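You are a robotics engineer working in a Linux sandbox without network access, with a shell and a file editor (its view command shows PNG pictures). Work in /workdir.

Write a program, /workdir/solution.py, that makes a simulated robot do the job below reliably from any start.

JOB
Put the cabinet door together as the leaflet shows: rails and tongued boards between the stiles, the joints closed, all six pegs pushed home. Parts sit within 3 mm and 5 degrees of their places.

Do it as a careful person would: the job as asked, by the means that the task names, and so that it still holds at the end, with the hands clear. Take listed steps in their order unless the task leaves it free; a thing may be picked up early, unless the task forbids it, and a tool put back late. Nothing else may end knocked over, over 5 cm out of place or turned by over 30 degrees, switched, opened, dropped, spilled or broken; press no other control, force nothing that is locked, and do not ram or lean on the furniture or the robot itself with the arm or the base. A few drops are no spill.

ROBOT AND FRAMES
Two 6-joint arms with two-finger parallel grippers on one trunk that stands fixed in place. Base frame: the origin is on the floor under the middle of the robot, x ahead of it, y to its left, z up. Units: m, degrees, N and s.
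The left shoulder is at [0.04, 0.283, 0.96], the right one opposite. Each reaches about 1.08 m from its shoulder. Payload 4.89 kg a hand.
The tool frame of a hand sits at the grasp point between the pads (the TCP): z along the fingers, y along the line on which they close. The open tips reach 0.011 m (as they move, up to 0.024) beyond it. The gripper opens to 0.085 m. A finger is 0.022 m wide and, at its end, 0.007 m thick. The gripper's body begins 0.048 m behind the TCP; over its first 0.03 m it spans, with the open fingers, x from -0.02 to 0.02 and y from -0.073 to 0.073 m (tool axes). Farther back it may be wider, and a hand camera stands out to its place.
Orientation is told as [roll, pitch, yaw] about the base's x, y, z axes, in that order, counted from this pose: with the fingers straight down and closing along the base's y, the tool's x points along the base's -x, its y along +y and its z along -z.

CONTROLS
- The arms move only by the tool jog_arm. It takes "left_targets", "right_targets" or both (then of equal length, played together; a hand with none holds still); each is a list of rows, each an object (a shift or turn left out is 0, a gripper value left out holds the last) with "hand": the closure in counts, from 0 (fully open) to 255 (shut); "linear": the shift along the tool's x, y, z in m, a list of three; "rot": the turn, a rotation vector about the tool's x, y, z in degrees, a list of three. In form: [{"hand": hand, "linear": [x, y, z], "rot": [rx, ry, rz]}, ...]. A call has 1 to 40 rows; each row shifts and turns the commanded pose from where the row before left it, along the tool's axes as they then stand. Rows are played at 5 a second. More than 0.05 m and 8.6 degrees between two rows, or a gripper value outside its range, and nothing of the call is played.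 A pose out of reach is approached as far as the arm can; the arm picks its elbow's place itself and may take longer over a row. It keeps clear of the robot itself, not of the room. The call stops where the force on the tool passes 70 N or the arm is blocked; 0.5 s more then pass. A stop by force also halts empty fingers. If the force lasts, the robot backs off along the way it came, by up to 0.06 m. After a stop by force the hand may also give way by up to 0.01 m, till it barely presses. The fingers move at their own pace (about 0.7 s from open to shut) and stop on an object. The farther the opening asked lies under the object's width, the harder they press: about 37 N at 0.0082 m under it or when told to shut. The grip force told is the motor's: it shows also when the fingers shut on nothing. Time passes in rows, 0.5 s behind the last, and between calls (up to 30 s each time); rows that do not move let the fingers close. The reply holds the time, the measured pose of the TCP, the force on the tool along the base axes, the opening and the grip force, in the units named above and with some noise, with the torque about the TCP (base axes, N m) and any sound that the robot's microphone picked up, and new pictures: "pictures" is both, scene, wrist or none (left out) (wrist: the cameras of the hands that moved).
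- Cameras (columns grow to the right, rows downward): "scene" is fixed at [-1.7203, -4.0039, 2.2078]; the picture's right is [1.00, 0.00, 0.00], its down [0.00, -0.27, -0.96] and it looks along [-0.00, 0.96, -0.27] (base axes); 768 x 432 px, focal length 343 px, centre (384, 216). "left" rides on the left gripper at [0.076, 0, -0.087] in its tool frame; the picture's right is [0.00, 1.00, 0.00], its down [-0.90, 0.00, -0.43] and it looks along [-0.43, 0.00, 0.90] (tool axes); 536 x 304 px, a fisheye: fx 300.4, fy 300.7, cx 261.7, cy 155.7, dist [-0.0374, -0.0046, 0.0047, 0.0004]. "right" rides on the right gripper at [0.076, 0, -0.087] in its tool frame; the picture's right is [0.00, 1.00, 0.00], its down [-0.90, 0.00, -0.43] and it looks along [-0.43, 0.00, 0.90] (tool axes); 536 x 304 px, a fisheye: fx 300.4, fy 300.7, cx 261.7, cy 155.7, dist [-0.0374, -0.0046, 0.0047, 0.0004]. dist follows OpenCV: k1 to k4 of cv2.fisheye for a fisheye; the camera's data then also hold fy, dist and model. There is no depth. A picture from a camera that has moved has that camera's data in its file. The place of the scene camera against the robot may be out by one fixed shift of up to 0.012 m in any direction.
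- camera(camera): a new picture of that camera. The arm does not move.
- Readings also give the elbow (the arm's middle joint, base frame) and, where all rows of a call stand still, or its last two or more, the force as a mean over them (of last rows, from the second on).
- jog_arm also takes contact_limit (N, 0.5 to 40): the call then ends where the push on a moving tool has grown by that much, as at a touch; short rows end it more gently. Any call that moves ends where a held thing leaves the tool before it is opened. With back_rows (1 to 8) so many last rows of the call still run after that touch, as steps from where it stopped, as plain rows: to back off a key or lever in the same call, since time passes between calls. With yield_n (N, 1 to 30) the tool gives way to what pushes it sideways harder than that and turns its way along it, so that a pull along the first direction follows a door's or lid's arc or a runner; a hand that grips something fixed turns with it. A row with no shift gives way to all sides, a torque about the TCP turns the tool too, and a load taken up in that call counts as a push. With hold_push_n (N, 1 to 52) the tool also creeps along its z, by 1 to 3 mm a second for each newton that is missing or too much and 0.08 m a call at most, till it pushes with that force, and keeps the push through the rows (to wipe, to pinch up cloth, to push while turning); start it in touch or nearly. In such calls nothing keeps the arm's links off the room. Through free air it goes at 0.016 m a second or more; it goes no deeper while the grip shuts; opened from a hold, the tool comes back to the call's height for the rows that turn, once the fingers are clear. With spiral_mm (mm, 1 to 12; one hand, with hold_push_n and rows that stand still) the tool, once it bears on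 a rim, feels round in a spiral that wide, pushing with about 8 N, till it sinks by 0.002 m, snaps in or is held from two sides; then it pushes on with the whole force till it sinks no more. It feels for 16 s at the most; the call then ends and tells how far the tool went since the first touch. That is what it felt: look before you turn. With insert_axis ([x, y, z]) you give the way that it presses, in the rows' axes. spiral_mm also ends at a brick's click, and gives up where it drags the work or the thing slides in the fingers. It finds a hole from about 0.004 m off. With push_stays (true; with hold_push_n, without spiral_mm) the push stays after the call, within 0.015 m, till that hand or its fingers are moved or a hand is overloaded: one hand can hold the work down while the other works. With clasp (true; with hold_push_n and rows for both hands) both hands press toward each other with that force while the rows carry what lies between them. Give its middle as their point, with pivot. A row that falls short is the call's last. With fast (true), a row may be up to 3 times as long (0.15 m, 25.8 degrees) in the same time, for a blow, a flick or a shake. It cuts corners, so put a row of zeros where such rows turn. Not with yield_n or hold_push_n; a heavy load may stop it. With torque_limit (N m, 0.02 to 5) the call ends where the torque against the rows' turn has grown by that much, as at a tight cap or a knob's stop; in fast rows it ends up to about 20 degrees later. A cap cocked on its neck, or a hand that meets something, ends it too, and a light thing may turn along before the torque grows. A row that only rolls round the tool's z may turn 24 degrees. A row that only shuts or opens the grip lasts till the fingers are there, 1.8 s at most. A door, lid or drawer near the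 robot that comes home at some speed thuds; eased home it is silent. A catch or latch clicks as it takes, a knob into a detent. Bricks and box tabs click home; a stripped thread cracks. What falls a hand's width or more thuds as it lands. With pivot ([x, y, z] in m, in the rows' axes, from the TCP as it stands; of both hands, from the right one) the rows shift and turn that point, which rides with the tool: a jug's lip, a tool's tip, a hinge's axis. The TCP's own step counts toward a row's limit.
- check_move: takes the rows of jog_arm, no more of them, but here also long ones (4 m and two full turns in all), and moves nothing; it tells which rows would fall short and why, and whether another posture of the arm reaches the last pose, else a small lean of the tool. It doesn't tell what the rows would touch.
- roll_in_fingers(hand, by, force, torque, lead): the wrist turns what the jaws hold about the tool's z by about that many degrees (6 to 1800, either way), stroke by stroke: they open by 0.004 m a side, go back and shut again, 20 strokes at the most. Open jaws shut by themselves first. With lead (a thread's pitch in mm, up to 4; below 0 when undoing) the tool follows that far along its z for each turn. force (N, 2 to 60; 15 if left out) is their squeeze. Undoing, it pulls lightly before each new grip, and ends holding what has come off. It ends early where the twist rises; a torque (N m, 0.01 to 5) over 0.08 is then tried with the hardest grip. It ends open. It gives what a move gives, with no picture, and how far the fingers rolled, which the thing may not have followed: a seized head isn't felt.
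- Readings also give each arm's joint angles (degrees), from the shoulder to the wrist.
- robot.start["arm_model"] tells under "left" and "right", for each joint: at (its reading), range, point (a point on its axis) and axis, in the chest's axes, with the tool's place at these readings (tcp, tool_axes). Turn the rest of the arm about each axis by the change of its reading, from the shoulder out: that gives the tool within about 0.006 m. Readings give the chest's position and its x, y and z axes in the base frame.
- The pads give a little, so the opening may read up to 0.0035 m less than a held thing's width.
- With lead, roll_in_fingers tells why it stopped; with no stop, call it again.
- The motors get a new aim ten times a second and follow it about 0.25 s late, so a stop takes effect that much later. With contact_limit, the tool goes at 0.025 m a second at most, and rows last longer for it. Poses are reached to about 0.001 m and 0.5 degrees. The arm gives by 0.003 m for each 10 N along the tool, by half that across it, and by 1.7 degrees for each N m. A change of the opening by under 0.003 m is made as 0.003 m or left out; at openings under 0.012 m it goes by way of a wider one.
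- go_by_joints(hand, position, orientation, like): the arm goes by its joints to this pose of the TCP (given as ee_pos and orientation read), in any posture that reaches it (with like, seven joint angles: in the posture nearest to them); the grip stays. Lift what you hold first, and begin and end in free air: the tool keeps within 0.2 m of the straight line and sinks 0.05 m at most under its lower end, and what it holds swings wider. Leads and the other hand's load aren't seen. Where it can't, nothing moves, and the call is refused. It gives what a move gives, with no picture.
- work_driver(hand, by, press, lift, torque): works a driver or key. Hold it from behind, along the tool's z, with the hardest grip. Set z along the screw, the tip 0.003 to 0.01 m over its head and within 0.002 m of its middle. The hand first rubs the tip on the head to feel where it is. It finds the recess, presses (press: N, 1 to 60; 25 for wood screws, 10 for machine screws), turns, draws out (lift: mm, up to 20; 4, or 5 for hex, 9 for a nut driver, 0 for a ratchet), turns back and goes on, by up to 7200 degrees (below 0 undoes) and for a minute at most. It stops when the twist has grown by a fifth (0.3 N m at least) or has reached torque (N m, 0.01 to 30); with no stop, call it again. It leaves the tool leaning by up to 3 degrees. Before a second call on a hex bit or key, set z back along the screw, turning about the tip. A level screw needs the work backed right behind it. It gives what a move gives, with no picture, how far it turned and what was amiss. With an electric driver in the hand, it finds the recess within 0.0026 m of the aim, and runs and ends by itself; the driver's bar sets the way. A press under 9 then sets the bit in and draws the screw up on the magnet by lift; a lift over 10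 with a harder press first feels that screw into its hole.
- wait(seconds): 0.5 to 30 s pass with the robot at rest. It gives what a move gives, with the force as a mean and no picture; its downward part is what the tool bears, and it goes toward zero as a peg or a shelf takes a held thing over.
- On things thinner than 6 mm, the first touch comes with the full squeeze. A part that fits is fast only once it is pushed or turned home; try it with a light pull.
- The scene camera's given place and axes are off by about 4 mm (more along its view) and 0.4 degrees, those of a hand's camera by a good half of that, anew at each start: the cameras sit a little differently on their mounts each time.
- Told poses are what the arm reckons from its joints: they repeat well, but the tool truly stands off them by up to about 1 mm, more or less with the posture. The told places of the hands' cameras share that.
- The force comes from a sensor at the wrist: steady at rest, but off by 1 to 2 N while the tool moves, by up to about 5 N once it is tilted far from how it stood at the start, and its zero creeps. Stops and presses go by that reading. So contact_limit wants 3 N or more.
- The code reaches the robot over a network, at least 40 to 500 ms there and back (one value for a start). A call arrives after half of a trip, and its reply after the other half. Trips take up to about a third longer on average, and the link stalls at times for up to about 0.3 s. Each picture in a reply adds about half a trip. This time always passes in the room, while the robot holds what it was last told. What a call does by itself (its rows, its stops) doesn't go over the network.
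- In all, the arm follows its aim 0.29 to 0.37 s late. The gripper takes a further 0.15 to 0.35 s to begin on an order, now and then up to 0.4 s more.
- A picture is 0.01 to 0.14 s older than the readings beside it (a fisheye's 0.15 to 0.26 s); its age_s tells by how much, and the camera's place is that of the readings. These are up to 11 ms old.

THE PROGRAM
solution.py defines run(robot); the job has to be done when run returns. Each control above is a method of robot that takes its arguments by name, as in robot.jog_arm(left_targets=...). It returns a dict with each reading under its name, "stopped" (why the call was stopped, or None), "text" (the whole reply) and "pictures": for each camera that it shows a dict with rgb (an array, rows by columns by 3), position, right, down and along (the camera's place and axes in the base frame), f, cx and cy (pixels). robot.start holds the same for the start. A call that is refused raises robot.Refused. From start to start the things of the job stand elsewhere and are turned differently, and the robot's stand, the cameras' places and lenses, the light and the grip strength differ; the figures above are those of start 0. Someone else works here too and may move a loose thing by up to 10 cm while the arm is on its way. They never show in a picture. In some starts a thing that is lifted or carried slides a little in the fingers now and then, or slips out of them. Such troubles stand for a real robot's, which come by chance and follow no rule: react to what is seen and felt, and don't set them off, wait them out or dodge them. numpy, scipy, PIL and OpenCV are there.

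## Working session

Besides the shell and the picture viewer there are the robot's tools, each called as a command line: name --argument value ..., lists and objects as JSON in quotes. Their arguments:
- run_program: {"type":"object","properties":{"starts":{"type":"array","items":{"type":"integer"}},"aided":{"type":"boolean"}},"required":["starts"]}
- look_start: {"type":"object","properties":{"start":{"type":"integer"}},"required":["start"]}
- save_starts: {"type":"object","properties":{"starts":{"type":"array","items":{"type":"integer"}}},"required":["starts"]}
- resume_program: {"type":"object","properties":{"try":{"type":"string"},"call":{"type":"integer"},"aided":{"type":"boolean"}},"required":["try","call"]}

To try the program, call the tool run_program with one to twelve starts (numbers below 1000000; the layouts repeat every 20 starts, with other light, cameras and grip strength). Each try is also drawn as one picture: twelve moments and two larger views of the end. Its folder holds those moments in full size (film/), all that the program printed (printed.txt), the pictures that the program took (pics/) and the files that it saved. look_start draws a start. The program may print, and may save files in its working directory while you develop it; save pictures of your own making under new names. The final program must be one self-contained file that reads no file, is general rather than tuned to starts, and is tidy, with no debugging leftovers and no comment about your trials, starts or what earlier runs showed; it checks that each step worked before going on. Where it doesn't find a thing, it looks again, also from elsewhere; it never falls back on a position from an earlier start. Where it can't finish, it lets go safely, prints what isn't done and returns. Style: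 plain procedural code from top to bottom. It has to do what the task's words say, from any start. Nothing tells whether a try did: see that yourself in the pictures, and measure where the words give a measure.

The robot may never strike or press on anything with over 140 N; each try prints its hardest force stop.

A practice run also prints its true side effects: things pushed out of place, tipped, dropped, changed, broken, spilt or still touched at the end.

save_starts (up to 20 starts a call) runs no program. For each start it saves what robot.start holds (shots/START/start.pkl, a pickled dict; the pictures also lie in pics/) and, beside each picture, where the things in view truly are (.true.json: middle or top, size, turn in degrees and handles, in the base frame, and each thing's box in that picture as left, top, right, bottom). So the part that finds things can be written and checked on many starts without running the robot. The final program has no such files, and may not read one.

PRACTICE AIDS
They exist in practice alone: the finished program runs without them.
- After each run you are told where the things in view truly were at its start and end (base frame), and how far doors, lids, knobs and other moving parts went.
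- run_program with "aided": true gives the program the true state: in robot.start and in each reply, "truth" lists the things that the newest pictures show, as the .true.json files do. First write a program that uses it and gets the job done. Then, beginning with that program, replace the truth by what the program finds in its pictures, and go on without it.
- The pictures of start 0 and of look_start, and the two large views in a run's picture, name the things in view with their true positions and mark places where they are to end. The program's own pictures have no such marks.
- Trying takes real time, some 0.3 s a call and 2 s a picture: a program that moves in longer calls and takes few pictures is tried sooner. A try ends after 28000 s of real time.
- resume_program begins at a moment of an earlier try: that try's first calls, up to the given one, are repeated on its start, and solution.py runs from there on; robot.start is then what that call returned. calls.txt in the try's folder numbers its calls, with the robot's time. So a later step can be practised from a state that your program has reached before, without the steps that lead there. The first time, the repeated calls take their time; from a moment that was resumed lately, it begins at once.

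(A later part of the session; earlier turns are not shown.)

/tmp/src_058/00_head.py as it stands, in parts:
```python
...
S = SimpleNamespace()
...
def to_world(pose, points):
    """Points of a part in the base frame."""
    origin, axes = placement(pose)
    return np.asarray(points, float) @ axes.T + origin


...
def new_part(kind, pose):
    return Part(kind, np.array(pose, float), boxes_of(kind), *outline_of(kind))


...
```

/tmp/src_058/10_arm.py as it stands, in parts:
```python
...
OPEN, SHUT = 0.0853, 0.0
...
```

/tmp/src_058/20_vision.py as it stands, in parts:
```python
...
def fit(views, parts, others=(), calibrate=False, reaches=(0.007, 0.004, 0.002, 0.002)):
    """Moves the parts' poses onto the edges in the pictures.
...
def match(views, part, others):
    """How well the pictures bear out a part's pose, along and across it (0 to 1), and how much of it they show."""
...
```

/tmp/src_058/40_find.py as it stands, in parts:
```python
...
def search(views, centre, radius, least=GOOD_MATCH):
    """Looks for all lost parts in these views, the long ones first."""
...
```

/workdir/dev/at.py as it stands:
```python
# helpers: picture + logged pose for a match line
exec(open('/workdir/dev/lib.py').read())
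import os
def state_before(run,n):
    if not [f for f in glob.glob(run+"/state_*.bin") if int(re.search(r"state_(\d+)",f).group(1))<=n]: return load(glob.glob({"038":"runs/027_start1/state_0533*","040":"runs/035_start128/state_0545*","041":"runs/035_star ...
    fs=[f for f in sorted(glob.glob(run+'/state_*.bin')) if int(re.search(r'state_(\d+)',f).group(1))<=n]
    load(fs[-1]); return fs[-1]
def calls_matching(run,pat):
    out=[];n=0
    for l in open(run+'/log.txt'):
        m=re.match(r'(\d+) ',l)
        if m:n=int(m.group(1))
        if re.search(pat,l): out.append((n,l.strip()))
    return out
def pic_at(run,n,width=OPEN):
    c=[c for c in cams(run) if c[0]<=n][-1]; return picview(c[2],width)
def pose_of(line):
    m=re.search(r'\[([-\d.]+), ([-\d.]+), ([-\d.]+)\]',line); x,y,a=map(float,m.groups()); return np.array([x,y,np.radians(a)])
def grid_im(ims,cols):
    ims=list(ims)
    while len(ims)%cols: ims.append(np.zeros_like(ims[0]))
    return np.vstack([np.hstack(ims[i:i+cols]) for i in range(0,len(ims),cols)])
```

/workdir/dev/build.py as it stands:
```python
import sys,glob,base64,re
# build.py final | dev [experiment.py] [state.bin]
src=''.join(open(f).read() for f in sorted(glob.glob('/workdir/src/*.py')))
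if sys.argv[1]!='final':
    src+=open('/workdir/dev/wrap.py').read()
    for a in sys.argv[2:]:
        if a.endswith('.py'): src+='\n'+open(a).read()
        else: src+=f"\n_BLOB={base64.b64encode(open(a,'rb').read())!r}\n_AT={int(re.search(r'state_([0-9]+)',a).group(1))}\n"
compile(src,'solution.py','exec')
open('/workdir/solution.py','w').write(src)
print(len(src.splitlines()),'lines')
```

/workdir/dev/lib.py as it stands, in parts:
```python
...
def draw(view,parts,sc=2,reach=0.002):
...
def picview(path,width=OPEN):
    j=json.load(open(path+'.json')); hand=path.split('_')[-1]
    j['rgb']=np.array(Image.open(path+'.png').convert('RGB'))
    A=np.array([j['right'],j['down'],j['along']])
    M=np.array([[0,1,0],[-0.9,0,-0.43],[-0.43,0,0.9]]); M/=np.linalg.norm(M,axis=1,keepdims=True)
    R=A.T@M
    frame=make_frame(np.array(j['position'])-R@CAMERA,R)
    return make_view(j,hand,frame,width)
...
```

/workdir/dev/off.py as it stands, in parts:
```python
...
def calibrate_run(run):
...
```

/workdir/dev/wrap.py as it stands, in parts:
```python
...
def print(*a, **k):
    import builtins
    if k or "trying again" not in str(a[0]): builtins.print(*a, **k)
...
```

View /tmp/sheet.png

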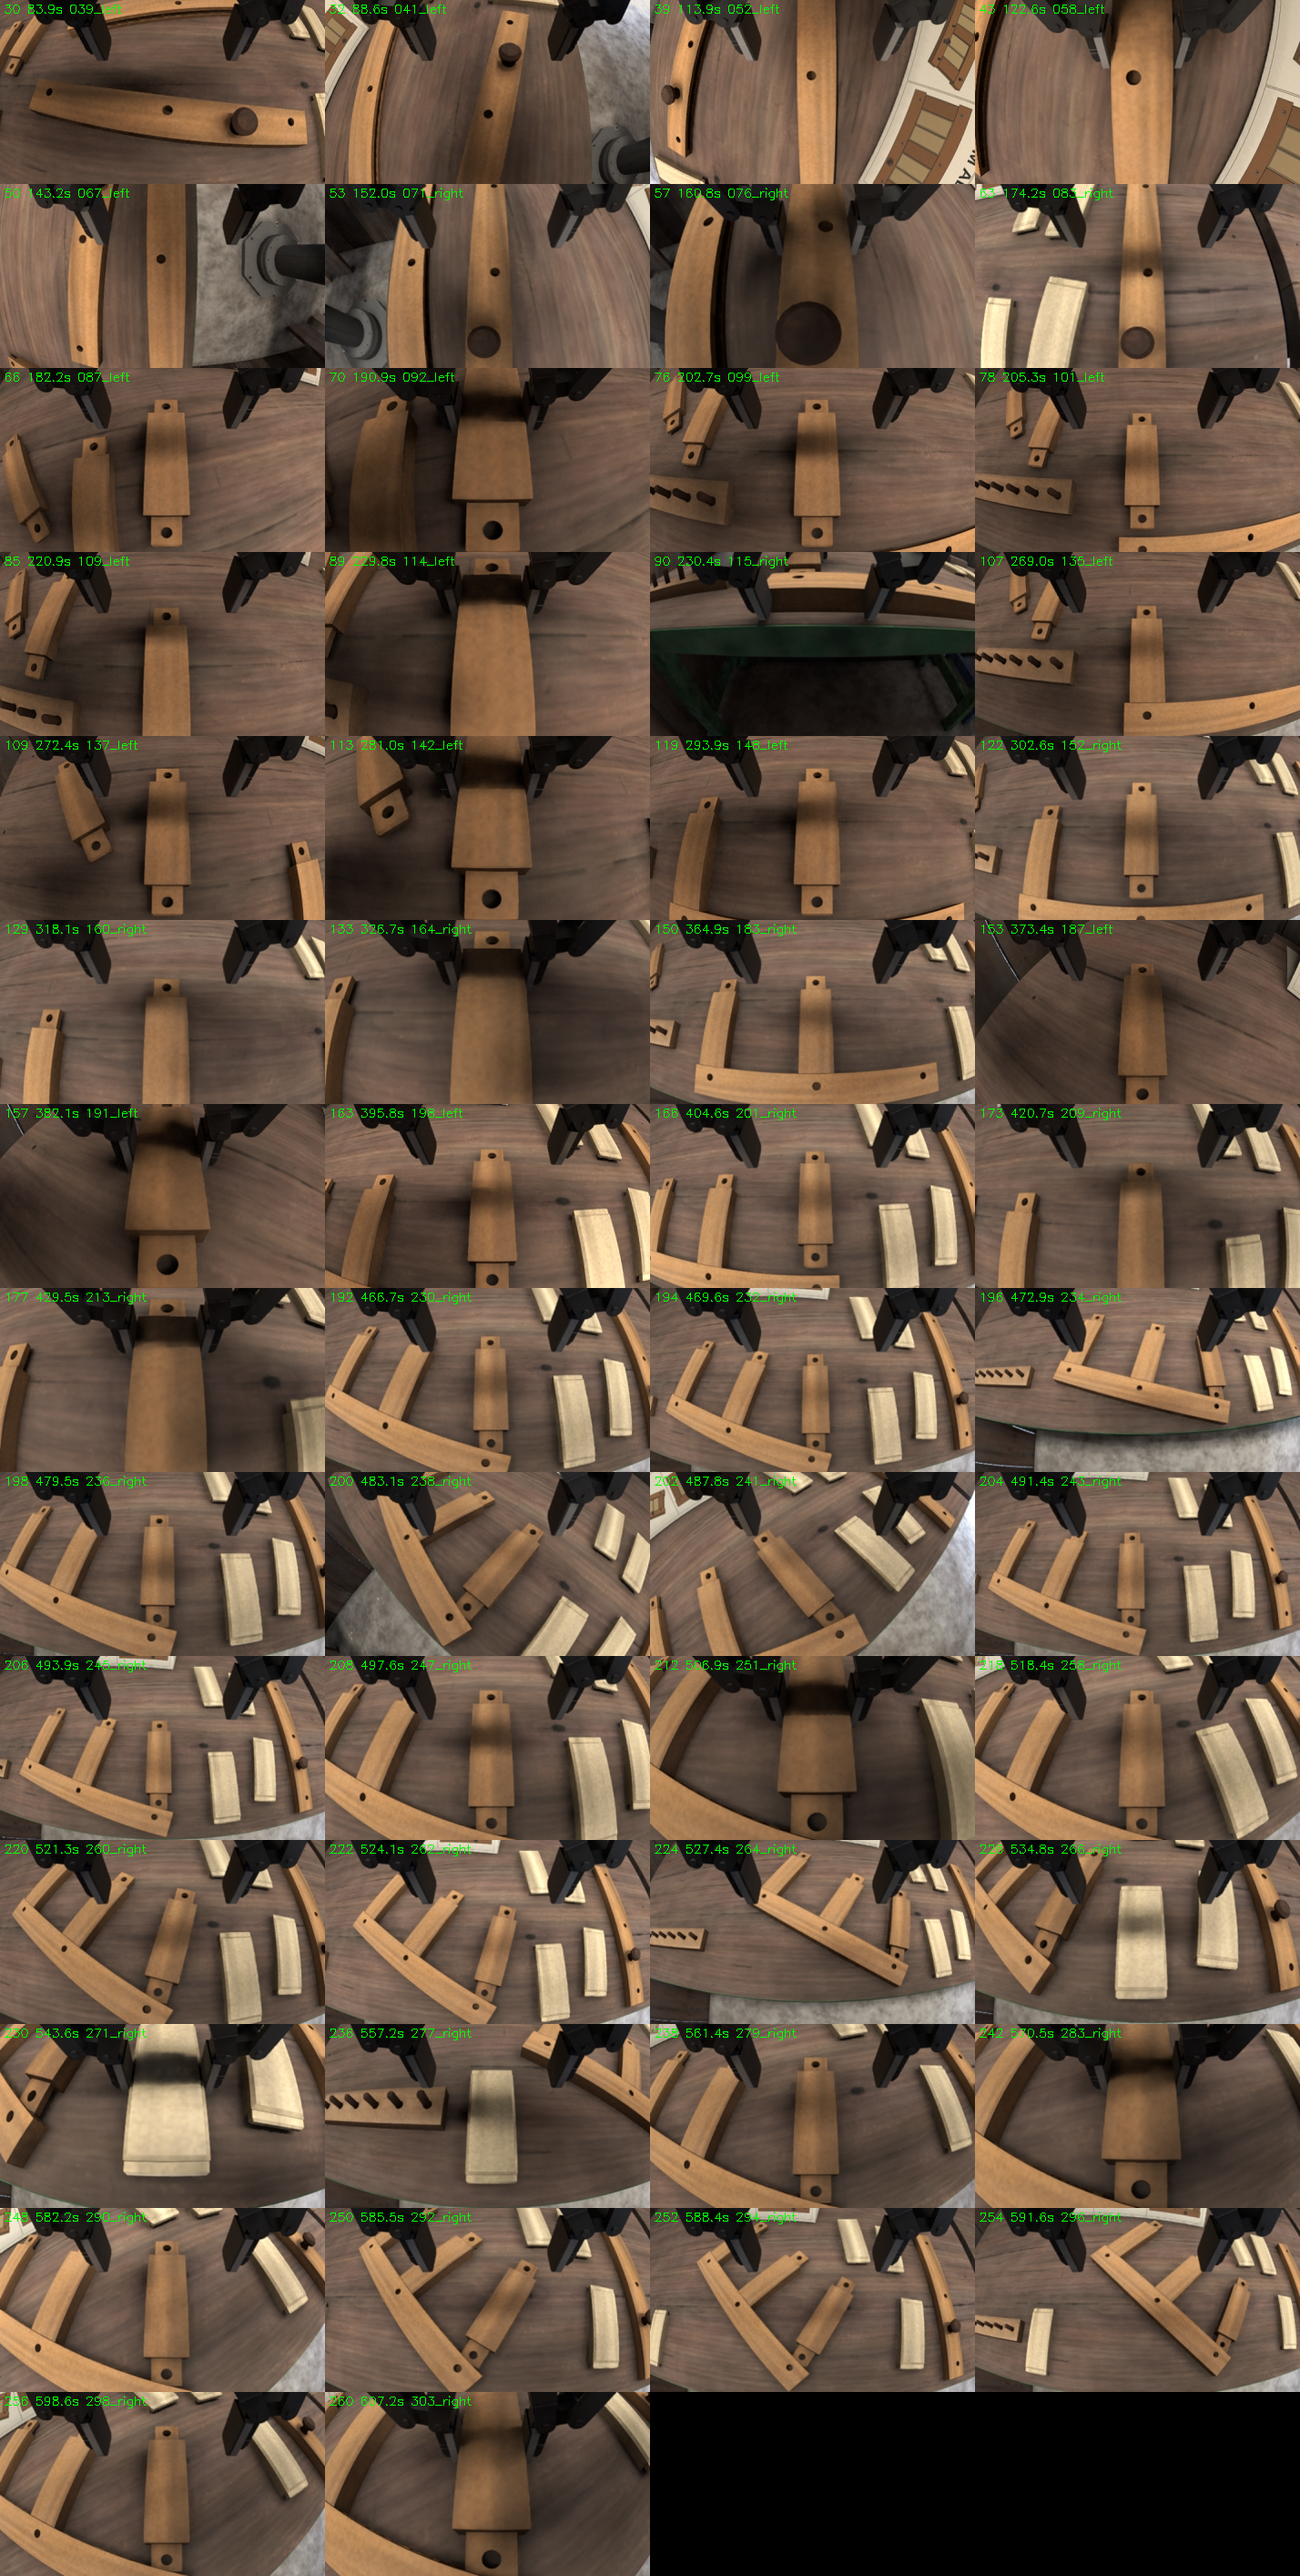

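```bash
cd /workdir && awk '{d=$2-p; p=$2; if ($1>=160 && $1<=196) printf "%s:%.1f%s ", $1, d, ($4=="camera"?"c":"")}' runs/072_start239/calls.txt; echo; sed -n '/^227:/,$p' /dev/null; grep -n "" runs/067_start225/log.txt | sed -n 252,300p | cut -c1-200; cat > dev/e14.py <<'E'
def _main(robot):
    print({k: v for k, v in robot.start.items() if k in ("stopped", "left_contact_force", "right_contact_force", "left_ee_pos", "right_ee_pos", "left_orientation", "right_orientation", "left_gripper_width", "right_gripper_width")})
E
python3 dev/build.py dev dev/e14.py
```

```text
160:1.6 161:1.7 162:1.6 163:0.4c 164:4.9 165:3.6 166:0.3c 167:2.3 168:4.7 169:1.2 170:4.1 171:1.7 172:1.7 173:0.4c 174:1.8 175:4.2 176:2.4 177:0.4c 178:3.4 179:1.5 180:1.8 181:2.1 182:1.6 183:1.2 184:4.0 185:2.8 186:2.9 187:2.7 188:3.4 189:2.6 190:4.4 191:2.4 192:0.4c 193:2.5 194:0.4c 195:2.9 196:0.4c 
252:     match relocate rail [0.7769, -0.2205, 0.0914] 0.90 0.98 (-0.1 -0.5 0.1)
253:     match update board [0.7237, -0.3322, 9.4426] 1.00 0.93 (-0.3 -0.1 0.4)
254:     match update board [1.0169, -0.3085, 163.1756] 1.00 0.40 (-0.9 -0.8 0.2)
255:     match update board [0.7353, -0.4561, 13.2923] 1.00 0.92 (0.5 0.8 0.3)
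256:     seat_error fit_part rail 0.148 side 1.7 out 40.8 turn 0.14
257:163 t=394 take_for_sliding>take_positions>travel>follow R 6  [0.817, -0.221, 0.8405] [0.0, 0.0, 0.0] F [0.7, 0.0, -0.2] w 0.0851   
258:164 t=398 take_for_sliding>take_positions>travel>follow L 19  [0.6061, -0.203, 0.8376] [0.0, -27.0, -0.2] F [-0.9, 0.3, -0.5] w 0.07   
259:165 t=400 take_for_sliding>take_positions>close_in>set_fingers L 1  [0.6062, -0.203, 0.8376] [0.0, -27.0, -0.2] F [-0.9, 0.0, -0.6] w 0.07   
260:166 t=403 feed>take_for_sliding>take_positions>close_in L 15 {'contact_limit': 7} [0.6064, -0.2034, 0.7625] [0.0, -27.0, -0.2] F [-0.5, -0.3, -0.4] w 0.07   
261:167 t=405 fit_part>feed>take_for_sliding>take_positions L 3  [0.6145, -0.2032, 0.7621] [0.0, -27.0, -0.2] F [-1.1, 0.0, -0.5] w 0.07   
262:168 t=407 grip>hover_over>travel>follow R 4  [0.8171, -0.2208, 0.8406] [0.0, 0.0, 0.0] F [0.2, -0.4, -0.5] w 0.0851   
263:169 grip>hover_over>look_here>take_view camera right
264:     match update rail [0.7763, -0.2205, 0.1016] 0.97 0.61 (-0.7 -0.5 0.1)
265:     match update board [0.7236, -0.3322, 9.4429] 1.00 0.55 (-0.4 -0.1 0.4)
266:170 t=409 grip>grip>close_in>set_fingers R 1  [0.8171, -0.2208, 0.8406] [0.0, 0.0, 0.0] F [0.3, -0.3, -0.4] w 0.0591   
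267:171 t=413 take_for_sliding>grip>grip>close_in R 16 {'contact_limit': 7} [0.8168, -0.2203, 0.7807] [-0.2, 0.0, 0.0] F [0.5, 0.3, 0.7] w 0.0591   ["stopped in row 15 (right hand): the force on the t
268:172 t=414 take_for_sliding>grip>grip>close_in R 2  [0.8166, -0.2203, 0.84] [0.0, 0.0, 0.0] F [0.9, -0.4, -0.9] w 0.0591   
269:  !! TROUBLE take_for_sliding>grip>grip>close_in the fingers landed on something
270:173 t=417 attempt>attempt>free_hands>stand_back L 8  [0.6059, -0.2029, 0.8378] [0.0, -27.0, -0.2] F [-0.5, -0.4, -0.8] w 0.07   
271:174 t=421 views_of>travel>park>follow L 18  [0.48, 0.3696, 1.0004] [0.0, 0.0, -0.2] F [-0.3, -0.4, -0.6] w 0.0851   
272:175 t=424 attempt>views_of>travel>follow R 6  [0.8116, -0.2213, 0.9527] [0.5, 0.0, 0.0] F [0.0, 0.3, 0.2] w 0.0851   
273:176 attempt>attempt>views_of>take_view camera right
274:     match update plain stile [0.6538, -0.071, -90.0282] 0.95 0.51 (-0.0 -0.2 -0.0)
275:     match update knobbed stile [0.8994, -0.5292, 179.8937] 1.00 0.60 (-0.4 0.2 -0.1)
276:     match update rail [0.7815, -0.2176, 1.335] 0.00 0.71 (-37.2 39.7 2.3)
277:     match update board [0.7235, -0.3324, 9.5127] 1.00 0.57 (-0.5 -0.3 0.5)
278:     match update board [1.0174, -0.3083, 163.3991] 0.98 1.00 (-0.5 -0.5 0.4)
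279:     match update board [0.9698, -0.4468, -0.8406] 1.00 0.46 (-1.2 -0.8 0.2)
280:     match update board [0.735, -0.4565, 13.26] 1.00 0.75 (0.2 0.5 0.3)
281:177 t=426 find_lost>views_of>travel>follow R 5  [0.7673, -0.2204, 0.9726] [0.0, 0.0, 0.0] F [0.6, -0.7, 0.2] w 0.0851   
282:178 attempt>find_lost>views_of>take_view camera right
283:     match update plain stile [0.6541, -0.0709, -90.0481] 0.98 0.77 (-0.1 0.1 -0.0)
284:     match update knobbed stile [0.8993, -0.5292, 179.9048] 1.00 0.59 (-0.3 0.2 -0.1)
285:     match update board [0.7234, -0.3324, 9.341] 1.00 0.79 (-0.6 -0.3 0.3)
286:     match update board [1.0175, -0.3085, 163.4204] 1.00 1.00 (-0.3 -0.6 0.4)
287:     match update board [0.7351, -0.4564, 13.1664] 1.00 1.00 (0.3 0.5 0.2)
288:     match search rail [0.8174, -0.2587, 178.9235] 0.90 0.99 (-0.5 -0.7 -0.1)
289:     seat_error fit_part rail 0.148 side 39.7 out 81.5 turn -1.03
290:179 t=430 grip>hover_over>travel>follow R 7  [0.8173, -0.2593, 0.8403] [0.0, 0.2, -0.9] F [0.2, 0.0, 0.5] w 0.0851   
291:180 grip>hover_over>look_here>take_view camera right
292:     match update rail [0.8176, -0.2584, 179.0084] 1.00 0.90 (-0.4 -0.4 0.0)
293:     match update board [0.7237, -0.3323, 9.4917] 1.00 0.51 (-0.4 -0.2 0.5)
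294:     match update board [0.7352, -0.4562, 12.9877] 1.00 0.51 (0.3 0.8 -0.0)
295:181 t=432 grip>grip>close_in>set_fingers R 1  [0.8173, -0.2592, 0.8404] [0.0, 0.2, -0.9] F [0.2, 0.2, 0.5] w 0.0683   
296:182 t=436 carry>grip>grip>close_in R 16 {'contact_limit': 7} [0.8175, -0.2591, 0.765] [0.0, 0.3, -0.9] F [0.6, 0.0, 1.0] w 0.0683   
297:183 t=438 carry>grip>grip>set_fingers R 1  [0.8175, -0.2591, 0.7651] [-0.1, 0.2, -0.9] F [-0.2, 0.5, 1.5] w 0.044 g33  
298:184 carry>grip>grip>take_view camera right
299:     match grip rail [0.8179, -0.2588, 179.1249] 1.00 0.33 (-0.1 0.2 0.1)
300:     grip rail right in tool mm [ 0.4 -0.3  0. ] deg [0.1  0.2  0.02]
2250 lines
```

resume_program --try "072_start239" --call 179 --aided true

```text
start 239: the program ran to its end; ended at 435 s after 0 calls; force stops 0; side effects: cdoor hinge stile is still touched; picture: runs/073_start239/film.png
truly, at the start (base frame, m): plain door stile middle [0.932, -0.054, 0.751], turned -80.0 degrees; knobbed door stile middle [0.749, -0.037, 0.764], turned -98.0 degrees; door rail middle [0.899, 0.211, 0.751], turned -102.0 degrees; door rail middle [0.859, 0.297, 0.751], turned -95.0 degrees; door rail middle [0.912, 0.412, 0.751], turned -62.0 degrees; tongued board middle [0.708, -0.283, 0.749], turned -89.0 degrees; tongued board middle [0.738, -0.377, 0.749], turned -99.0 degrees; tongued board middle [0.957, -0.281, 0.749], turned -85.0 degrees; tongued board middle [0.937, -0.365, 0.749], turned -94.0 degrees; door peg middle [0.726, 0.44, 0.768], turned -90.0 degrees; door peg middle [0.726, 0.402, 0.768], turned -90.0 degrees; door peg middle [0.725, 0.364, 0.768], turned -90.0 degrees; door peg middle [0.725, 0.326, 0.768], turned -90.0 degrees; door peg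 middle [0.725, 0.288, 0.768], turned -90.0 degrees; door peg middle [0.725, 0.25, 0.768], turned -90.0 degrees; peg block middle [0.725, 0.345, 0.75], turned -90.0 degrees
truly, at the end (base frame, m): plain door stile middle [0.654, -0.019, 0.751], turned 88.0 degrees; knobbed door stile middle [0.809, -0.472, 0.764], turned 180.0 degrees; door rail middle [0.742, 0.125, 0.751], turned -92.0 degrees; door rail middle [0.736, -0.022, 0.751], turned -92.0 degrees; door rail middle [0.76, -0.169, 0.751], turned -89.0 degrees; tongued board middle [0.708, -0.283, 0.749], turned -89.0 degrees; tongued board middle [0.738, -0.377, 0.749], turned -99.0 degrees; tongued board middle [0.957, -0.281, 0.749], turned -85.0 degrees; tongued board middle [0.937, -0.365, 0.749], turned -94.0 degrees; door peg middle [0.726, 0.44, 0.768], turned -90.0 degrees; door peg middle [0.726, 0.402, 0.768], turned -90.0 degrees; door peg middle [0.725, 0.364, 0.768], turned -90.0 degrees; door peg middle [0.725, 0.326, 0.768], turned -90.0 degrees; door peg middle [0.725, 0.288, 0.768], turned -90.0 degrees; door peg middle [0.725, 0.25, 0.768], turned -90.0 degrees; leaflet middle [1.148, -0.004, 0.873], turned -99.0 degrees
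{'stopped': None, 'left_ee_pos': [0.61, -0.1535, 0.7606], 'left_orientation': [-0.1, -26.2, -1.4], 'left_contact_force': [-1.4, -0.7, 0.2], 'left_gripper_width': 0.0699, 'right_ee_pos': [0.799, -0.1672, 0.7642], 'right_orientation': [-0.2, -0.2, 1.0], 'right_contact_force': [-0.1, -0.2, -0.7], 'right_gripper_width': 0.0508}
calls 0 real 0
```

```bash
cd /workdir && python3 - <<'E'
import re,glob,numpy as np
for f in sorted(glob.glob('runs/0[2-6]*/log.txt')):
    L=open(f).read().split('\n'); o=[]; kind=None; p0=None
    for i,l in enumerate(L):
        m=re.search(r'seat_error fit_part (\w+)( stile)? (\S+) side (\S+) out (\S+)',l)
        if m: kind,seat,out0=m.group(1),m.group(3),float(m.group(5))
        m=re.search(r' [LR] \d+ (\{.*?\})? ?\[([^\]]+)\] \[([^\]]+)\] F \[([^\]]+)\]',l)
        if m:
            p=np.array(eval(m.group(2)))
            if 'feed>slide' in l and kind=='rail' and p0 is not None:
                o.append('%s:%.0f/%.0fN'%(seat[:4],out0-np.linalg.norm((p-p0)[:2])*1000,np.linalg.norm(eval(m.group(4)))))
            p0=p
    if o: print(f[5:17],*o)
E
```

```text
020_start1/l -0.1:12/2N
020_start18/ -0.1:13/1N
021_start1/l -0.1:10/1N 0.0:4/11N 0.14:5/10N
021_start18/ -0.1:14/3N
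021_start5/l -0.1:3/8N 0.0:6/16N 0.14:4/12N
024_start1/l 0.14:4/10N
030_start100 -0.1:4/11N 0.0:3/9N 0.14:11/1N
030_start102 -0.1:5/17N 0.0:4/14N 0.14:4/17N
030_start103 -0.1:4/10N 0.0:10/3N 0.14:11/2N
030_start104 -0.1:11/3N 0.0:5/20N 0.14:11/6N
030_start105 -0.1:3/9N 0.0:3/10N 0.14:5/13N
030_start106 -0.1:2/8N 0.0:11/3N 0.14:5/13N
030_start107 -0.1:11/1N 0.0:9/1N 0.14:6/19N
030_start108 -0.1:2/10N 0.0:3/7N
030_start109 -0.1:2/7N 0.0:7/20N 0.14:8/2N
030_start110 -0.1:6/19N 0.0:8/4N 0.14:4/12N
030_start111 -0.1:4/12N 0.0:8/22N 0.14:3/12N
030_start118 -0.1:6/18N 0.0:13/3N 0.14:9/20N
033_start100 -0.1:3/11N 0.0:9/2N 0.14:9/3N
033_start102 -0.1:5/18N 0.0:9/2N 0.14:5/16N
033_start104 -0.1:5/18N 0.0:6/19N 0.14:5/16N
033_start107 -0.1:5/15N 0.0:4/10N 0.14:6/18N
033_start112 -0.1:5/15N 0.0:7/21N 0.14:6/22N
033_start113 -0.1:6/21N 0.0:6/20N 0.14:4/10N
033_start114 -0.1:7/21N 0.0:4/16N 0.14:4/13N
033_start115 -0.1:3/11N 0.0:9/2N 0.14:6/24N
033_start116 -0.1:10/2N 0.0:10/2N 0.14:10/2N
033_start117 -0.1:6/17N 0.0:6/20N 0.14:5/16N
033_start118 -0.1:6/18N 0.0:4/12N 0.14:9/20N
033_start119 -0.1:9/1N 0.0:11/5N 0.14:3/10N
035_start113 -0.1:6/19N 0.0:5/20N 0.14:4/11N
035_start114 -0.1:6/21N 0.0:5/15N 0.14:5/14N
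035_start117 -0.1:6/21N 0.0:4/15N 0.14:3/16N
035_start121 -0.1:7/20N 0.0:4/9N 0.14:3/10N
035_start123 -0.1:5/13N 0.0:10/3N 0.14:3/10N
035_start125 -0.1:10/2N 0.0:9/1N 0.14:4/14N
035_start126 -0.1:6/18N 0.0:2/9N 0.14:3/10N
035_start128 -0.1:10/1N 0.0:10/1N 0.14:3/11N
044_start100 -0.1:11/2N 0.0:11/2N 0.14:10/3N
044_start102 -0.1:11/2N
044_start104 -0.1:5/16N 0.0:5/20N 0.14:10/3N
044_start107 -0.1:11/3N 0.0:5/12N 0.14:6/19N
044_start109 -0.1:8/2N 0.0:7/19N 0.14:5/17N
044_start111 -0.1:8/23N
046_start102 -0.1:12/3N 0.0:3/14N 0.14:5/16N
046_start110 -0.1:7/20N 0.0:10/3N 0.14:8/2N
046_start111 -0.1:4/12N 0.0:10/0N 0.14:3/11N
046_start116 -0.1:8/3N 0.0:5/17N 0.14:9/4N
046_start119 -0.1:3/9N 0.0:10/1N 0.14:2/10N
067_start225 -0.1:10/1N 0.0:5/14N 0.14:5/17N
```

resume_program --try "072_start239" --call 186 --aided true

```text
start 239: the program ran to its end; ended at 451 s after 0 calls; force stops 0; side effects: cdoor hinge stile is still touched; cdoor rail3 is still touched; picture: runs/074_start239/film.png
truly, at the start (base frame, m): plain door stile middle [0.932, -0.054, 0.751], turned -80.0 degrees; knobbed door stile middle [0.749, -0.037, 0.764], turned -98.0 degrees; door rail middle [0.899, 0.211, 0.751], turned -102.0 degrees; door rail middle [0.859, 0.297, 0.751], turned -95.0 degrees; door rail middle [0.912, 0.412, 0.751], turned -62.0 degrees; tongued board middle [0.708, -0.283, 0.749], turned -89.0 degrees; tongued board middle [0.738, -0.377, 0.749], turned -99.0 degrees; tongued board middle [0.957, -0.281, 0.749], turned -85.0 degrees; tongued board middle [0.937, -0.365, 0.749], turned -94.0 degrees; door peg middle [0.726, 0.44, 0.768], turned -90.0 degrees; door peg middle [0.726, 0.402, 0.768], turned -90.0 degrees; door peg middle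 [0.725, 0.364, 0.768], turned -90.0 degrees; door peg middle [0.725, 0.326, 0.768], turned -90.0 degrees; door peg middle [0.725, 0.288, 0.768], turned -90.0 degrees; door peg middle [0.725, 0.25, 0.768], turned -90.0 degrees; peg block middle [0.725, 0.345, 0.75], turned -90.0 degrees
truly, at the end (base frame, m): plain door stile middle [0.677, -0.009, 0.767], turned 74.0 degrees; knobbed door stile middle [0.809, -0.472, 0.764], turned 180.0 degrees; door rail middle [0.797, 0.11, 0.753], turned -106.0 degrees; door rail middle [0.756, -0.032, 0.763], turned -106.0 degrees; door rail middle [0.742, -0.162, 0.764], turned -91.0 degrees; tongued board middle [0.708, -0.283, 0.749], turned -89.0 degrees; tongued board middle [0.738, -0.377, 0.749], turned -99.0 degrees; tongued board middle [0.957, -0.281, 0.749], turned -85.0 degrees; tongued board middle [0.937, -0.365, 0.749], turned -94.0 degrees; door peg middle [0.725, 0.25, 0.768], turned -90.0 degrees; leaflet middle [1.148, -0.004, 0.873], turned -99.0 degrees
{'stopped': None, 'left_ee_pos': [0.6121, -0.1517, 0.7617], 'left_orientation': [-0.3, -27.5, 0.3], 'left_contact_force': [-22.7, -0.6, 1.2], 'left_gripper_width': 0.0733, 'right_ee_pos': [0.8415, -0.1658, 0.7638], 'right_orientation': [0.0, -0.9, -0.6], 'right_contact_force': [22.1, -0.1, -3.7], 'right_gripper_width': 0.0128}
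calls 0 real 0
```

resume_program --try "072_start239" --call 177 --aided true

```text
start 239: the program ran to its end; ended at 430 s after 0 calls; force stops 0; side effects: cdoor rail3 is still touched; picture: runs/075_start239/film.png
truly, at the start (base frame, m): plain door stile middle [0.932, -0.054, 0.751], turned -80.0 degrees; knobbed door stile middle [0.749, -0.037, 0.764], turned -98.0 degrees; door rail middle [0.899, 0.211, 0.751], turned -102.0 degrees; door rail middle [0.859, 0.297, 0.751], turned -95.0 degrees; door rail middle [0.912, 0.412, 0.751], turned -62.0 degrees; tongued board middle [0.708, -0.283, 0.749], turned -89.0 degrees; tongued board middle [0.738, -0.377, 0.749], turned -99.0 degrees; tongued board middle [0.957, -0.281, 0.749], turned -85.0 degrees; tongued board middle [0.937, -0.365, 0.749], turned -94.0 degrees; door peg middle [0.726, 0.44, 0.768], turned -90.0 degrees; door peg middle [0.726, 0.402, 0.768], turned -90.0 degrees; door peg middle [0.725, 0.364, 0.768], turned -90.0 degrees; door peg middle [0.725, 0.326, 0.768], turned -90.0 degrees; door peg middle [0.725, 0.288, 0.768], turned -90.0 degrees; door peg middle [0.725, 0.25, 0.768], turned -90.0 degrees; peg block middle [0.725, 0.345, 0.75], turned -90.0 degrees
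truly, at the end (base frame, m): plain door stile middle [0.658, -0.018, 0.751], turned 90.0 degrees; knobbed door stile middle [0.809, -0.472, 0.764], turned 180.0 degrees; door rail middle [0.74, 0.13, 0.751], turned -90.0 degrees; door rail middle [0.74, -0.018, 0.751], turned -90.0 degrees; door rail middle [0.78, -0.166, 0.751], turned -90.0 degrees; tongued board middle [0.708, -0.283, 0.749], turned -89.0 degrees; tongued board middle [0.738, -0.377, 0.749], turned -99.0 degrees; tongued board middle [0.957, -0.281, 0.749], turned -85.0 degrees; tongued board middle [0.937, -0.365, 0.749], turned -94.0 degrees; door peg middle [0.726, 0.44, 0.768], turned -90.0 degrees; door peg middle [0.726, 0.402, 0.768], turned -90.0 degrees; door peg middle [0.725, 0.364, 0.768], turned -90.0 degrees; door peg middle [0.725, 0.326, 0.768], turned -90.0 degrees; door peg middle [0.725, 0.288, 0.768], turned -90.0 degrees; door peg middle [0.725, 0.25, 0.768], turned -90.0 degrees; leaflet middle [1.148, -0.004, 0.873], turned -99.0 degrees
{'stopped': None, 'left_ee_pos': [0.6185, -0.1505, 0.7625], 'left_orientation': [-0.2, -27.0, 0.4], 'left_contact_force': [-0.5, -0.1, 0.4], 'left_gripper_width': 0.0699, 'right_ee_pos': [0.8216, -0.1654, 0.7648], 'right_orientation': [-0.1, 0.0, 0.4], 'right_contact_force': [-0.9, -0.1, 0.0], 'right_gripper_width': 0.0441}
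calls 0 real 0
```

```bash
cd /workdir && cat dev/lib.py dev/off.py | head -60; python3 - <<'E'
import cv2,numpy as np
ims=[cv2.imread(f'/workdir/runs/072_start239/pics/{n}.png')[::-1,::-1] for n in ('183_right','198_left','201_right','209_right','213_right','230_right')]
cv2.imwrite('/tmp/sheet.png',np.vstack([np.hstack(ims[:3]),np.hstack(ims[3:])]))
E
```

```text
import glob,sys,pickle,time,zlib
import numpy as np
src=''.join(open(f).read() for f in sorted(glob.glob('/workdir/src/*.py')))
exec(compile(src,'all','exec'),globals())
np.set_printoptions(precision=4,suppress=True,linewidth=200)
def load(path):
    made={}
    def dec(v):
        if type(v) is tuple and len(v)==3 and type(v[0]) is str and v[0]=="__part__": return made.setdefault(v[1],Part(**v[2]))
        if type(v) is list: return [dec(x) for x in v]
        return v
    for k,v in pickle.loads(zlib.decompress(open(path,'rb').read())).items(): setattr(S,k,dec(v))
S.wall=np.inf
def draw(view,parts,sc=2,reach=0.002):
    im=cv2.resize(view.rgb.astype(np.uint8)[...,::-1].copy(),None,fx=sc,fy=sc,interpolation=cv2.INTER_CUBIC)
    cs,_=cv2.findContours(cv2.resize(1-view.clear,None,fx=sc,fy=sc),cv2.RETR_LIST,cv2.CHAIN_APPROX_NONE); cv2.drawContours(im,cs,-1,(255,128,0),1)
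    for p in parts:
        pts,nr=visible_outline(view,p,parts)
        off,sl,f=find_edges(view,pts,nr,reach)
        for q,o,ff in zip(project(view,pts),off,f):
            cv2.circle(im,tuple(np.round((q+0.5)*sc-0.5).astype(int).tolist()),1,(0,255,0) if ff and abs(o)<1 else (0,0,255),-1)
    return im[::-1,::-1].copy()
def topview(views=None,half=0.65,step=0.0025):
    grid=plane_grid(S.middle,half,step,0)
    im=np.full(grid.shape,90,np.uint8) if views is None else np.clip(np.exp(np.nan_to_num(mosaic(views,grid)))-10,0,255).astype(np.uint8)[...,::-1].copy()
    h=height_map(S.parts)[map_cells(grid)]
    for m,c in ((h==255,(0,0,255)),((h>0)&(h<255),(0,255,0)),(S.off_bench[map_cells(grid)]==0,(255,255,0))):
        cs,_=cv2.findContours(m.astype(np.uint8),cv2.RETR_LIST,cv2.CHAIN_APPROX_NONE); cv2.drawContours(im,cs,-1,c,1)
    return im.transpose(1,0,2)[::-1,::-1].copy()
import json
from PIL import Image
def picview(path,width=OPEN):
    j=json.load(open(path+'.json')); hand=path.split('_')[-1]
    j['rgb']=np.array(Image.open(path+'.png').convert('RGB'))
    A=np.array([j['right'],j['down'],j['along']])
    M=np.array([[0,1,0],[-0.9,0,-0.43],[-0.43,0,0.9]]); M/=np.linalg.norm(M,axis=1,keepdims=True)
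    R=A.T@M
    frame=make_frame(np.array(j['position'])-R@CAMERA,R)
    return make_view(j,hand,frame,width)
import re
def cams(run):
    """[(call, stack, path)]"""
    fs=sorted(glob.glob(run+'/pics/*[ft|ht]t.png'),key=lambda f:int(f.split('/')[-1].split('_')[0])); fs=[f for f in fs if f.endswith(('left.png','right.png'))]
    ls=[l.split() for l in open(run+'/log.txt') if ' camera ' in l]
    return [(int(l[0]),l[1],f[:-4]) for l,f in zip(ls,fs[len(fs)-len(ls):])]
def rect(v,pose,x0,x1,y0,y1,step,z):
    xs=np.arange(x0,x1,step); ys=np.arange(y1,y0,-step)
    g=to_world(pose,np.stack(np.broadcast_arrays(xs[None],ys[:,None],z),-1))
    u,w=np.moveaxis(project(v,g).astype(np.float32),-1,0)
    return cv2.remap(v.rgb[...,::-1].copy(),u,w,cv2.INTER_CUBIC).clip(0,255).astype(np.uint8)
# offline state for a run of the final file
exec(open('/workdir/dev/at.py').read())
def pics_of(run):
    run='/workdir/runs/'+run
    fs=sorted([f[:-4] for f in glob.glob(run+'/pics/*.png') if not f.endswith('scene.png') and not f.split('/')[-1].startswith('000')],key=lambda f:int(f.split('/')[-1].split('_')[0]))
    return dict(zip([int(l.split()[0]) for l in open(run+'/calls.txt') if 'camera' in l],fs))
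def calibrate_run(run):
    P=pics_of(run); S.bench=0.74; S.mount={h:np.zeros(6) for h in HANDS}; S.obstacles=np.zeros(MAP_SHAPE,np.uint8)
    S.parts=[new_part(k,(0,0,0)) for k in COUNT for _ in range(COUNT[k])]
    for p in S.parts:p.lost=True
```

View /tmp/sheet.png

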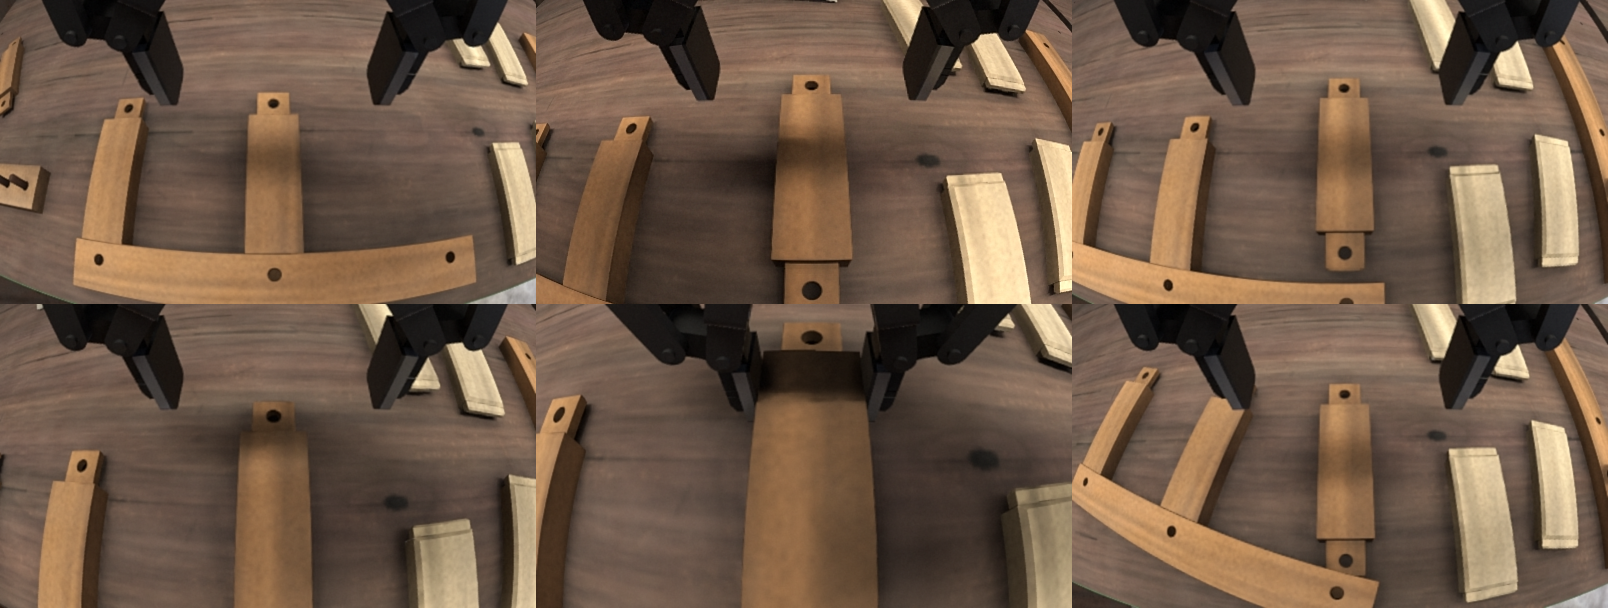

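```bash
cd /workdir && sed -n '/^def grip/,/^def let_go/p' src/50_handle.py; sed -n '/^def hover_over/,/^def /p' src/50_handle.py | head -30; cat dev/off.py | tail -12; cat dev/at.py | head -20; sed -n '/^def match/,/^def /p' src/20_vision.py
```

```text
def grip(part, plan, alone=True):
    """Takes hold of a part where it lies, and sees how it sits in the fingers."""
    hand, width = plan.hand, SIZE[part.kind][1]
    hover_over(part, hand, part_frame(part.pose) @ plan.grasp, alone)
    close_in(hand, part_frame(part.pose) @ plan.grasp, plan.widths[0])
    set_fingers(hand, SHUT)
    views = [take_view(hand)]
    fit(views, [part], known_parts(part), reaches=(0.007, 0.003, 0.002))
    if not -0.004 < opening(hand) - width < 0.002 or match(views, part, known_parts())[0] < POOR_MATCH:
        part.lost = True
        let_go(hand, plan.widths[0])
        raise Trouble(f"the {part.kind} is not in the fingers as it should be")
    pose = tool_pose(hand)
    pose[2, 3] = S.aim[hand][2, 3]
    take_hold(hand, part, np.linalg.inv(part_frame(part.pose)) @ pose)


def lay_down(hand, pose, width):
    """Carries the held part to a pose and lets go of it, unless it lands on something. Tells whether it did let go."""
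    part, target = S.held[hand].part, part_frame(pose) @ S.held[hand].grasp
    travel(hand, shifted(target, 0.025 * UP))
    go(hand, target, 0.003, contact_limit=9)
    if S.aim[hand][2, 3] - target[2, 3] > 0.008 and holds(hand):
        return False
    part.pose = pose
    let_go(hand, width)
    set_fingers(hand, OPEN)
    look_here(hand, part)
    return True


def carry(part, plan):
    """Lifts a part and lays it down at the plan's goal. If something is in the way, it goes back and that place is shunned."""
    grip(part, plan)
    if not lay_down(plan.hand, plan.goal, plan.widths[1]):
        lay_down(plan.hand, part.pose, plan.widths[0])
        paint(S.off_bench, to_world(plan.goal, box_corners(footprint(part.kind))), 1)
        S.scene = to_world(plan.goal, [0, 0, 0])
        raise Trouble(f"something lies where the {part.kind} should go")


def pose_in_hand(hand):
    frame = tool_pose(hand) @ np.linalg.inv(S.held[hand].grasp)
    return np.array([*frame[:2, 3], bearing(frame[:3, 0])])


def stroke(part, plan):
    """Sets a finger tip on the part under the hand, and draws it along the bench."""
    hand = plan.hand
    set_fingers(hand, SHUT)
    if not touch_down(hand, shifted(plan.frame, top_of(part))):
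        part.lost = True
        raise Trouble(f"the finger missed the {part.kind}")
    pressed = shifted(S.aim[hand], -0.002 * UP)
    drawn = shifted(pressed, [*(plan.goal[:2] - part.pose[:2]), 0])
    move(hand, [pressed] + line(hand, pressed, drawn, 0.008))
    part.pose = plan.goal
    go(hand, shifted(S.aim[hand], HOVER * UP), 0.02)
    set_fingers(hand, OPEN)


def drag(part, plan):
    hover_over(part, plan.hand, shifted(plan.frame, top_of(part)))
    stroke(part, plan)
    look_here(plan.hand, part)


def spots_for(part, barred, goal_yaw):
    """Poses at which a part would lie on the bench, with a margin to the barred cells of the map."""
    depths, sides = np.meshgrid(np.arange(-0.3, 0.3, 0.01), np.arange(-0.6, 0.6, 0.025))
    grid = S.middle + np.stack([depths, sides, 0 * sides], -1).reshape(-1, 3) @ turn(S.ahead).T
    barred = (barred > 0) | (S.off_bench > 0)
    grid, outline, spots = grid[~barred[map_cells(grid)]], box_points(footprint(part.kind, 0.012, 0.016), 0.02), []
    for yaw in (part.pose[2], *(goal_yaw + np.arange(12) * np.pi / 6)):
        free = ~barred[map_cells(grid[:, None] + outline @ turn(yaw).T)].any(1)
        spots += [(x, y, yaw) for x, y, _ in grid[free]]
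    return np.reshape(spots, (-1, 3))


def remoteness(spots):
    """How far these spots lie beyond the easy reach of the nearer arm."""
    distance = np.min([np.linalg.norm(spots[..., :2] - ARM_BASE[hand][:2], axis=-1) for hand in HANDS], axis=0)
    return np.maximum(distance - 0.86, 0)


def staging_move(part, goals, heights, known):
    """A move to a spot from which the part can be carried to a goal, or else to one within easier reach."""
    spots = spots_for(part, heights, goals[0][2])
    away = np.linalg.norm(spots[:, :2] - part.pose[:2], axis=1)
    costs = away + 0.5 * np.linalg.norm(spots[:, :2] - goals[0][:2], axis=1) + 3 * remoteness(spots)
    if not best_grasp(part, part.pose, [part.pose], heights, known=known):
        costs[spots[:, 2] != part.pose[2]] = np.inf
    spots = [spots[i] for i in np.argsort(costs)[:1500] if costs[i] < np.inf and away[i] > 0.015]
    for direct, spot in itertools.product((True, False), spots):
        if best_grasp(part, spot, goals if direct else [spot], heights, known=known):
            plan = best_grasp(part, part.pose, [spot], heights, known=known) or best_drag(part, spot, heights)
            if plan:
                return plan
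    return None


def set_aside(part, place):
    """Moves a loose part off a place, to where it stays out of the way for longest."""
    heights, goal_yaw = height_map(parts_but(part)), S.site[2] + (np.pi if part.kind.endswith("stile") else np.pi / 2)
    barred, needed = heights.copy(), np.zeros(MAP_SHAPE, np.uint8)
    paint(barred, place, TALL)
    for urgency, (kind, seat) in enumerate([step for step in S.steps if step[0] != "knobbed stile"][::-1]):
        for out in (0, FEEDS[kind].start):
            paint(needed, elbow_room(kind, compose(S.site, np.add(seat, (0, out, 0)))), 8 + urgency)
    spots, outline, known = spots_for(part, barred, goal_yaw), box_points(footprint(part.kind, 0.005, 0.005), 0.025), {}
    costs = np.array([0.06 * needed[map_cells(to_world(spot, outline))].max() for spot in spots])
    costs += 0.5 * np.linalg.norm(spots[:, :2] - part.pose[:2], axis=1) + 2 * remoteness(spots)
    costs += 0.03 * np.abs(wrap(spots[:, 2] - goal_yaw))
    for spot in spots[np.argsort(costs)]:
        plan = best_grasp(part, part.pose, [spot], heights, known=known) or best_drag(part, spot, heights)
        if plan:
            return plan.action(part, plan)
    raise Trouble(f"no room to set the {part.kind} aside")


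def bring(part, goals):
    """Lays a part down at one of these poses, which all take up the same place, after clearing that place."""
    place = elbow_room(part.kind, goals[0])
    for other in parts_but(part, S.door, *parts_of("peg block")):
        if covered([other], place).any():
            set_aside(other, place)
    for _ in range(4):
        heights, known = height_map(parts_but(part)), {}
        plan = best_grasp(part, part.pose, goals, heights, known=known)
        if plan:
            return carry(part, plan)
        plan = staging_move(part, goals, heights, known)
        if not plan:
            break
        plan.action(part, plan)
    raise Trouble(f"no way to bring the {part.kind} to its place")


def hover_over(part, hand, frame, alone=True):
    """Brings the hand over the pose at which it is to meet a part, and checks that the part still lies there."""
    before = part.pose
    travel(hand, shifted(frame, HOVER * UP), alone=alone)
    view = look_here(hand, part)
    moved = relative(before, part.pose)
    if np.hypot(*moved[:2]) > 0.008 or abs(moved[2]) > 4 * DEGREE:
        raise Trouble(f"the {part.kind} has moved")
    return view


def close_in(hand, frame, width):
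    P=calibrate_run(run); views=[picview(P[c]) for c in list(P)[:8]]
    S.ahead=0.0; S.middle=np.array([0.82,np.mean([p.pose[1] for p in S.parts[:2]]),0.74]); map_bench(views); choose_site()
    S.aim,S.doubt,S.held,S.backing={}, {}, {h:None for h in HANDS}, None
    S.steps=[(k,s) for k in SEATS for s in SEATS[k]]; S.slots,S.holes,S.peg,S.peg_shift=list(SLOTS),list(PEG_HOLES),None,None
    S.reading={}; return P
def save_state(path):
    ids={}
    def enc(v):
        if isinstance(v,Part): return ("__part__",ids.setdefault(id(v),len(ids)),dict(vars(v)))
        if type(v) is list: return [enc(x) for x in v]
        return v
    open(path,'wb').write(zlib.compress(pickle.dumps({k:enc(v) for k,v in vars(S).items()})))
# helpers: picture + logged pose for a match line
exec(open('/workdir/dev/lib.py').read())
import os
def state_before(run,n):
    if not [f for f in glob.glob(run+"/state_*.bin") if int(re.search(r"state_(\d+)",f).group(1))<=n]: return load(glob.glob({"038":"runs/027_start1/state_0533*","040":"runs/035_start128/state_0545*","041":"runs/035_start128/state_0545*"}[run.split("/")[-1][:3]])[0]) or "state_0"
    fs=[f for f in sorted(glob.glob(run+'/state_*.bin')) if int(re.search(r'state_(\d+)',f).group(1))<=n]
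    load(fs[-1]); return fs[-1]
def calls_matching(run,pat):
    out=[];n=0
    for l in open(run+'/log.txt'):
        m=re.match(r'(\d+) ',l)
        if m:n=int(m.group(1))
        if re.search(pat,l): out.append((n,l.strip()))
    return out
def pic_at(run,n,width=OPEN):
    c=[c for c in cams(run) if c[0]<=n][-1]; return picview(c[2],width)
def pose_of(line):
    m=re.search(r'\[([-\d.]+), ([-\d.]+), ([-\d.]+)\]',line); x,y,a=map(float,m.groups()); return np.array([x,y,np.radians(a)])
def grid_im(ims,cols):
    ims=list(ims)
def match(views, part, others):
    """How well the pictures bear out a part's pose, along and across it (0 to 1), and how much of it they show."""
    hits, totals, most = np.zeros(2), np.zeros(2), 0
    for view in views:
        points, normals = visible_outline(view, part, others)
        offsets, slopes, found = find_edges(view, points, normals, 0.002)
        near = np.abs(offsets) < np.maximum(1.0, 0.0014 * np.abs(np.sum(slopes * normals, 1)))
        way = np.abs(normals @ turn(part.pose[2]))[:, :2] > 0.7
        hits, totals, most = hits + way[found & near].sum(0), totals + way.sum(0), max(most, len(points))
    shares = [hit / total for hit, total in zip(hits, totals) if total >= 8]
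    return min(shares, default=0.0), most / len(part.points) * (len(shares) == 2)


def shade(views, part, spots):
```

```bash
cd /workdir && cat > /tmp/t1.py <<'E'
exec(open('/workdir/dev/off.py').read())
P=calibrate_run('072_start239'); print(S.mount)
ims=[]
for c,w in ((166,OPEN),(173,OPEN),(177,0.044)):
    v=picview(P[c],w)
    for start in ((0.780,-0.166,0.007),(0.780,-0.1655,0.0)):
        r=new_part('rail',start)
        fit([v],[r],[],reaches=(0.007,0.003,0.002)); print(c,r.pose*[1,1,57.3],match([v],r,[]), 'tip y',to_world(r.pose,[-0.09,0,0])[1])
    ims.append(draw(v,[r],sc=2))
cv2.imwrite('/tmp/sheet.png',np.vstack(ims[1:]))
E
python3 /tmp/t1.py
```

```text
{'left': array([ 0.0009, -0.0036, -0.007 , -0.0045,  0.0007,  0.0008]), 'right': array([ 0.0004,  0.0015, -0.0083,  0.0007, -0.0002,  0.0019])}
166 [ 0.7812 -0.1649  0.1896] (np.float64(1.0), 0.979381443298969) tip y -0.1652117540886803
166 [ 0.7812 -0.1649  0.1896] (np.float64(1.0), 0.979381443298969) tip y -0.16521175638109037
173 [ 0.7808 -0.1645  0.198 ] (np.float64(0.9354838709677419), 0.6237113402061856) tip y -0.16477467236684115
173 [ 0.7808 -0.1645  0.198 ] (np.float64(0.9354838709677419), 0.6237113402061856) tip y -0.16477467894274045
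177 [ 0.7811 -0.1653 -0.1935] (np.float64(1.0), 0.31443298969072164) tip y -0.16497341744147995
177 [ 0.7811 -0.1653 -0.1935] (np.float64(1.0), 0.31443298969072164) tip y -0.16497341717494618
```

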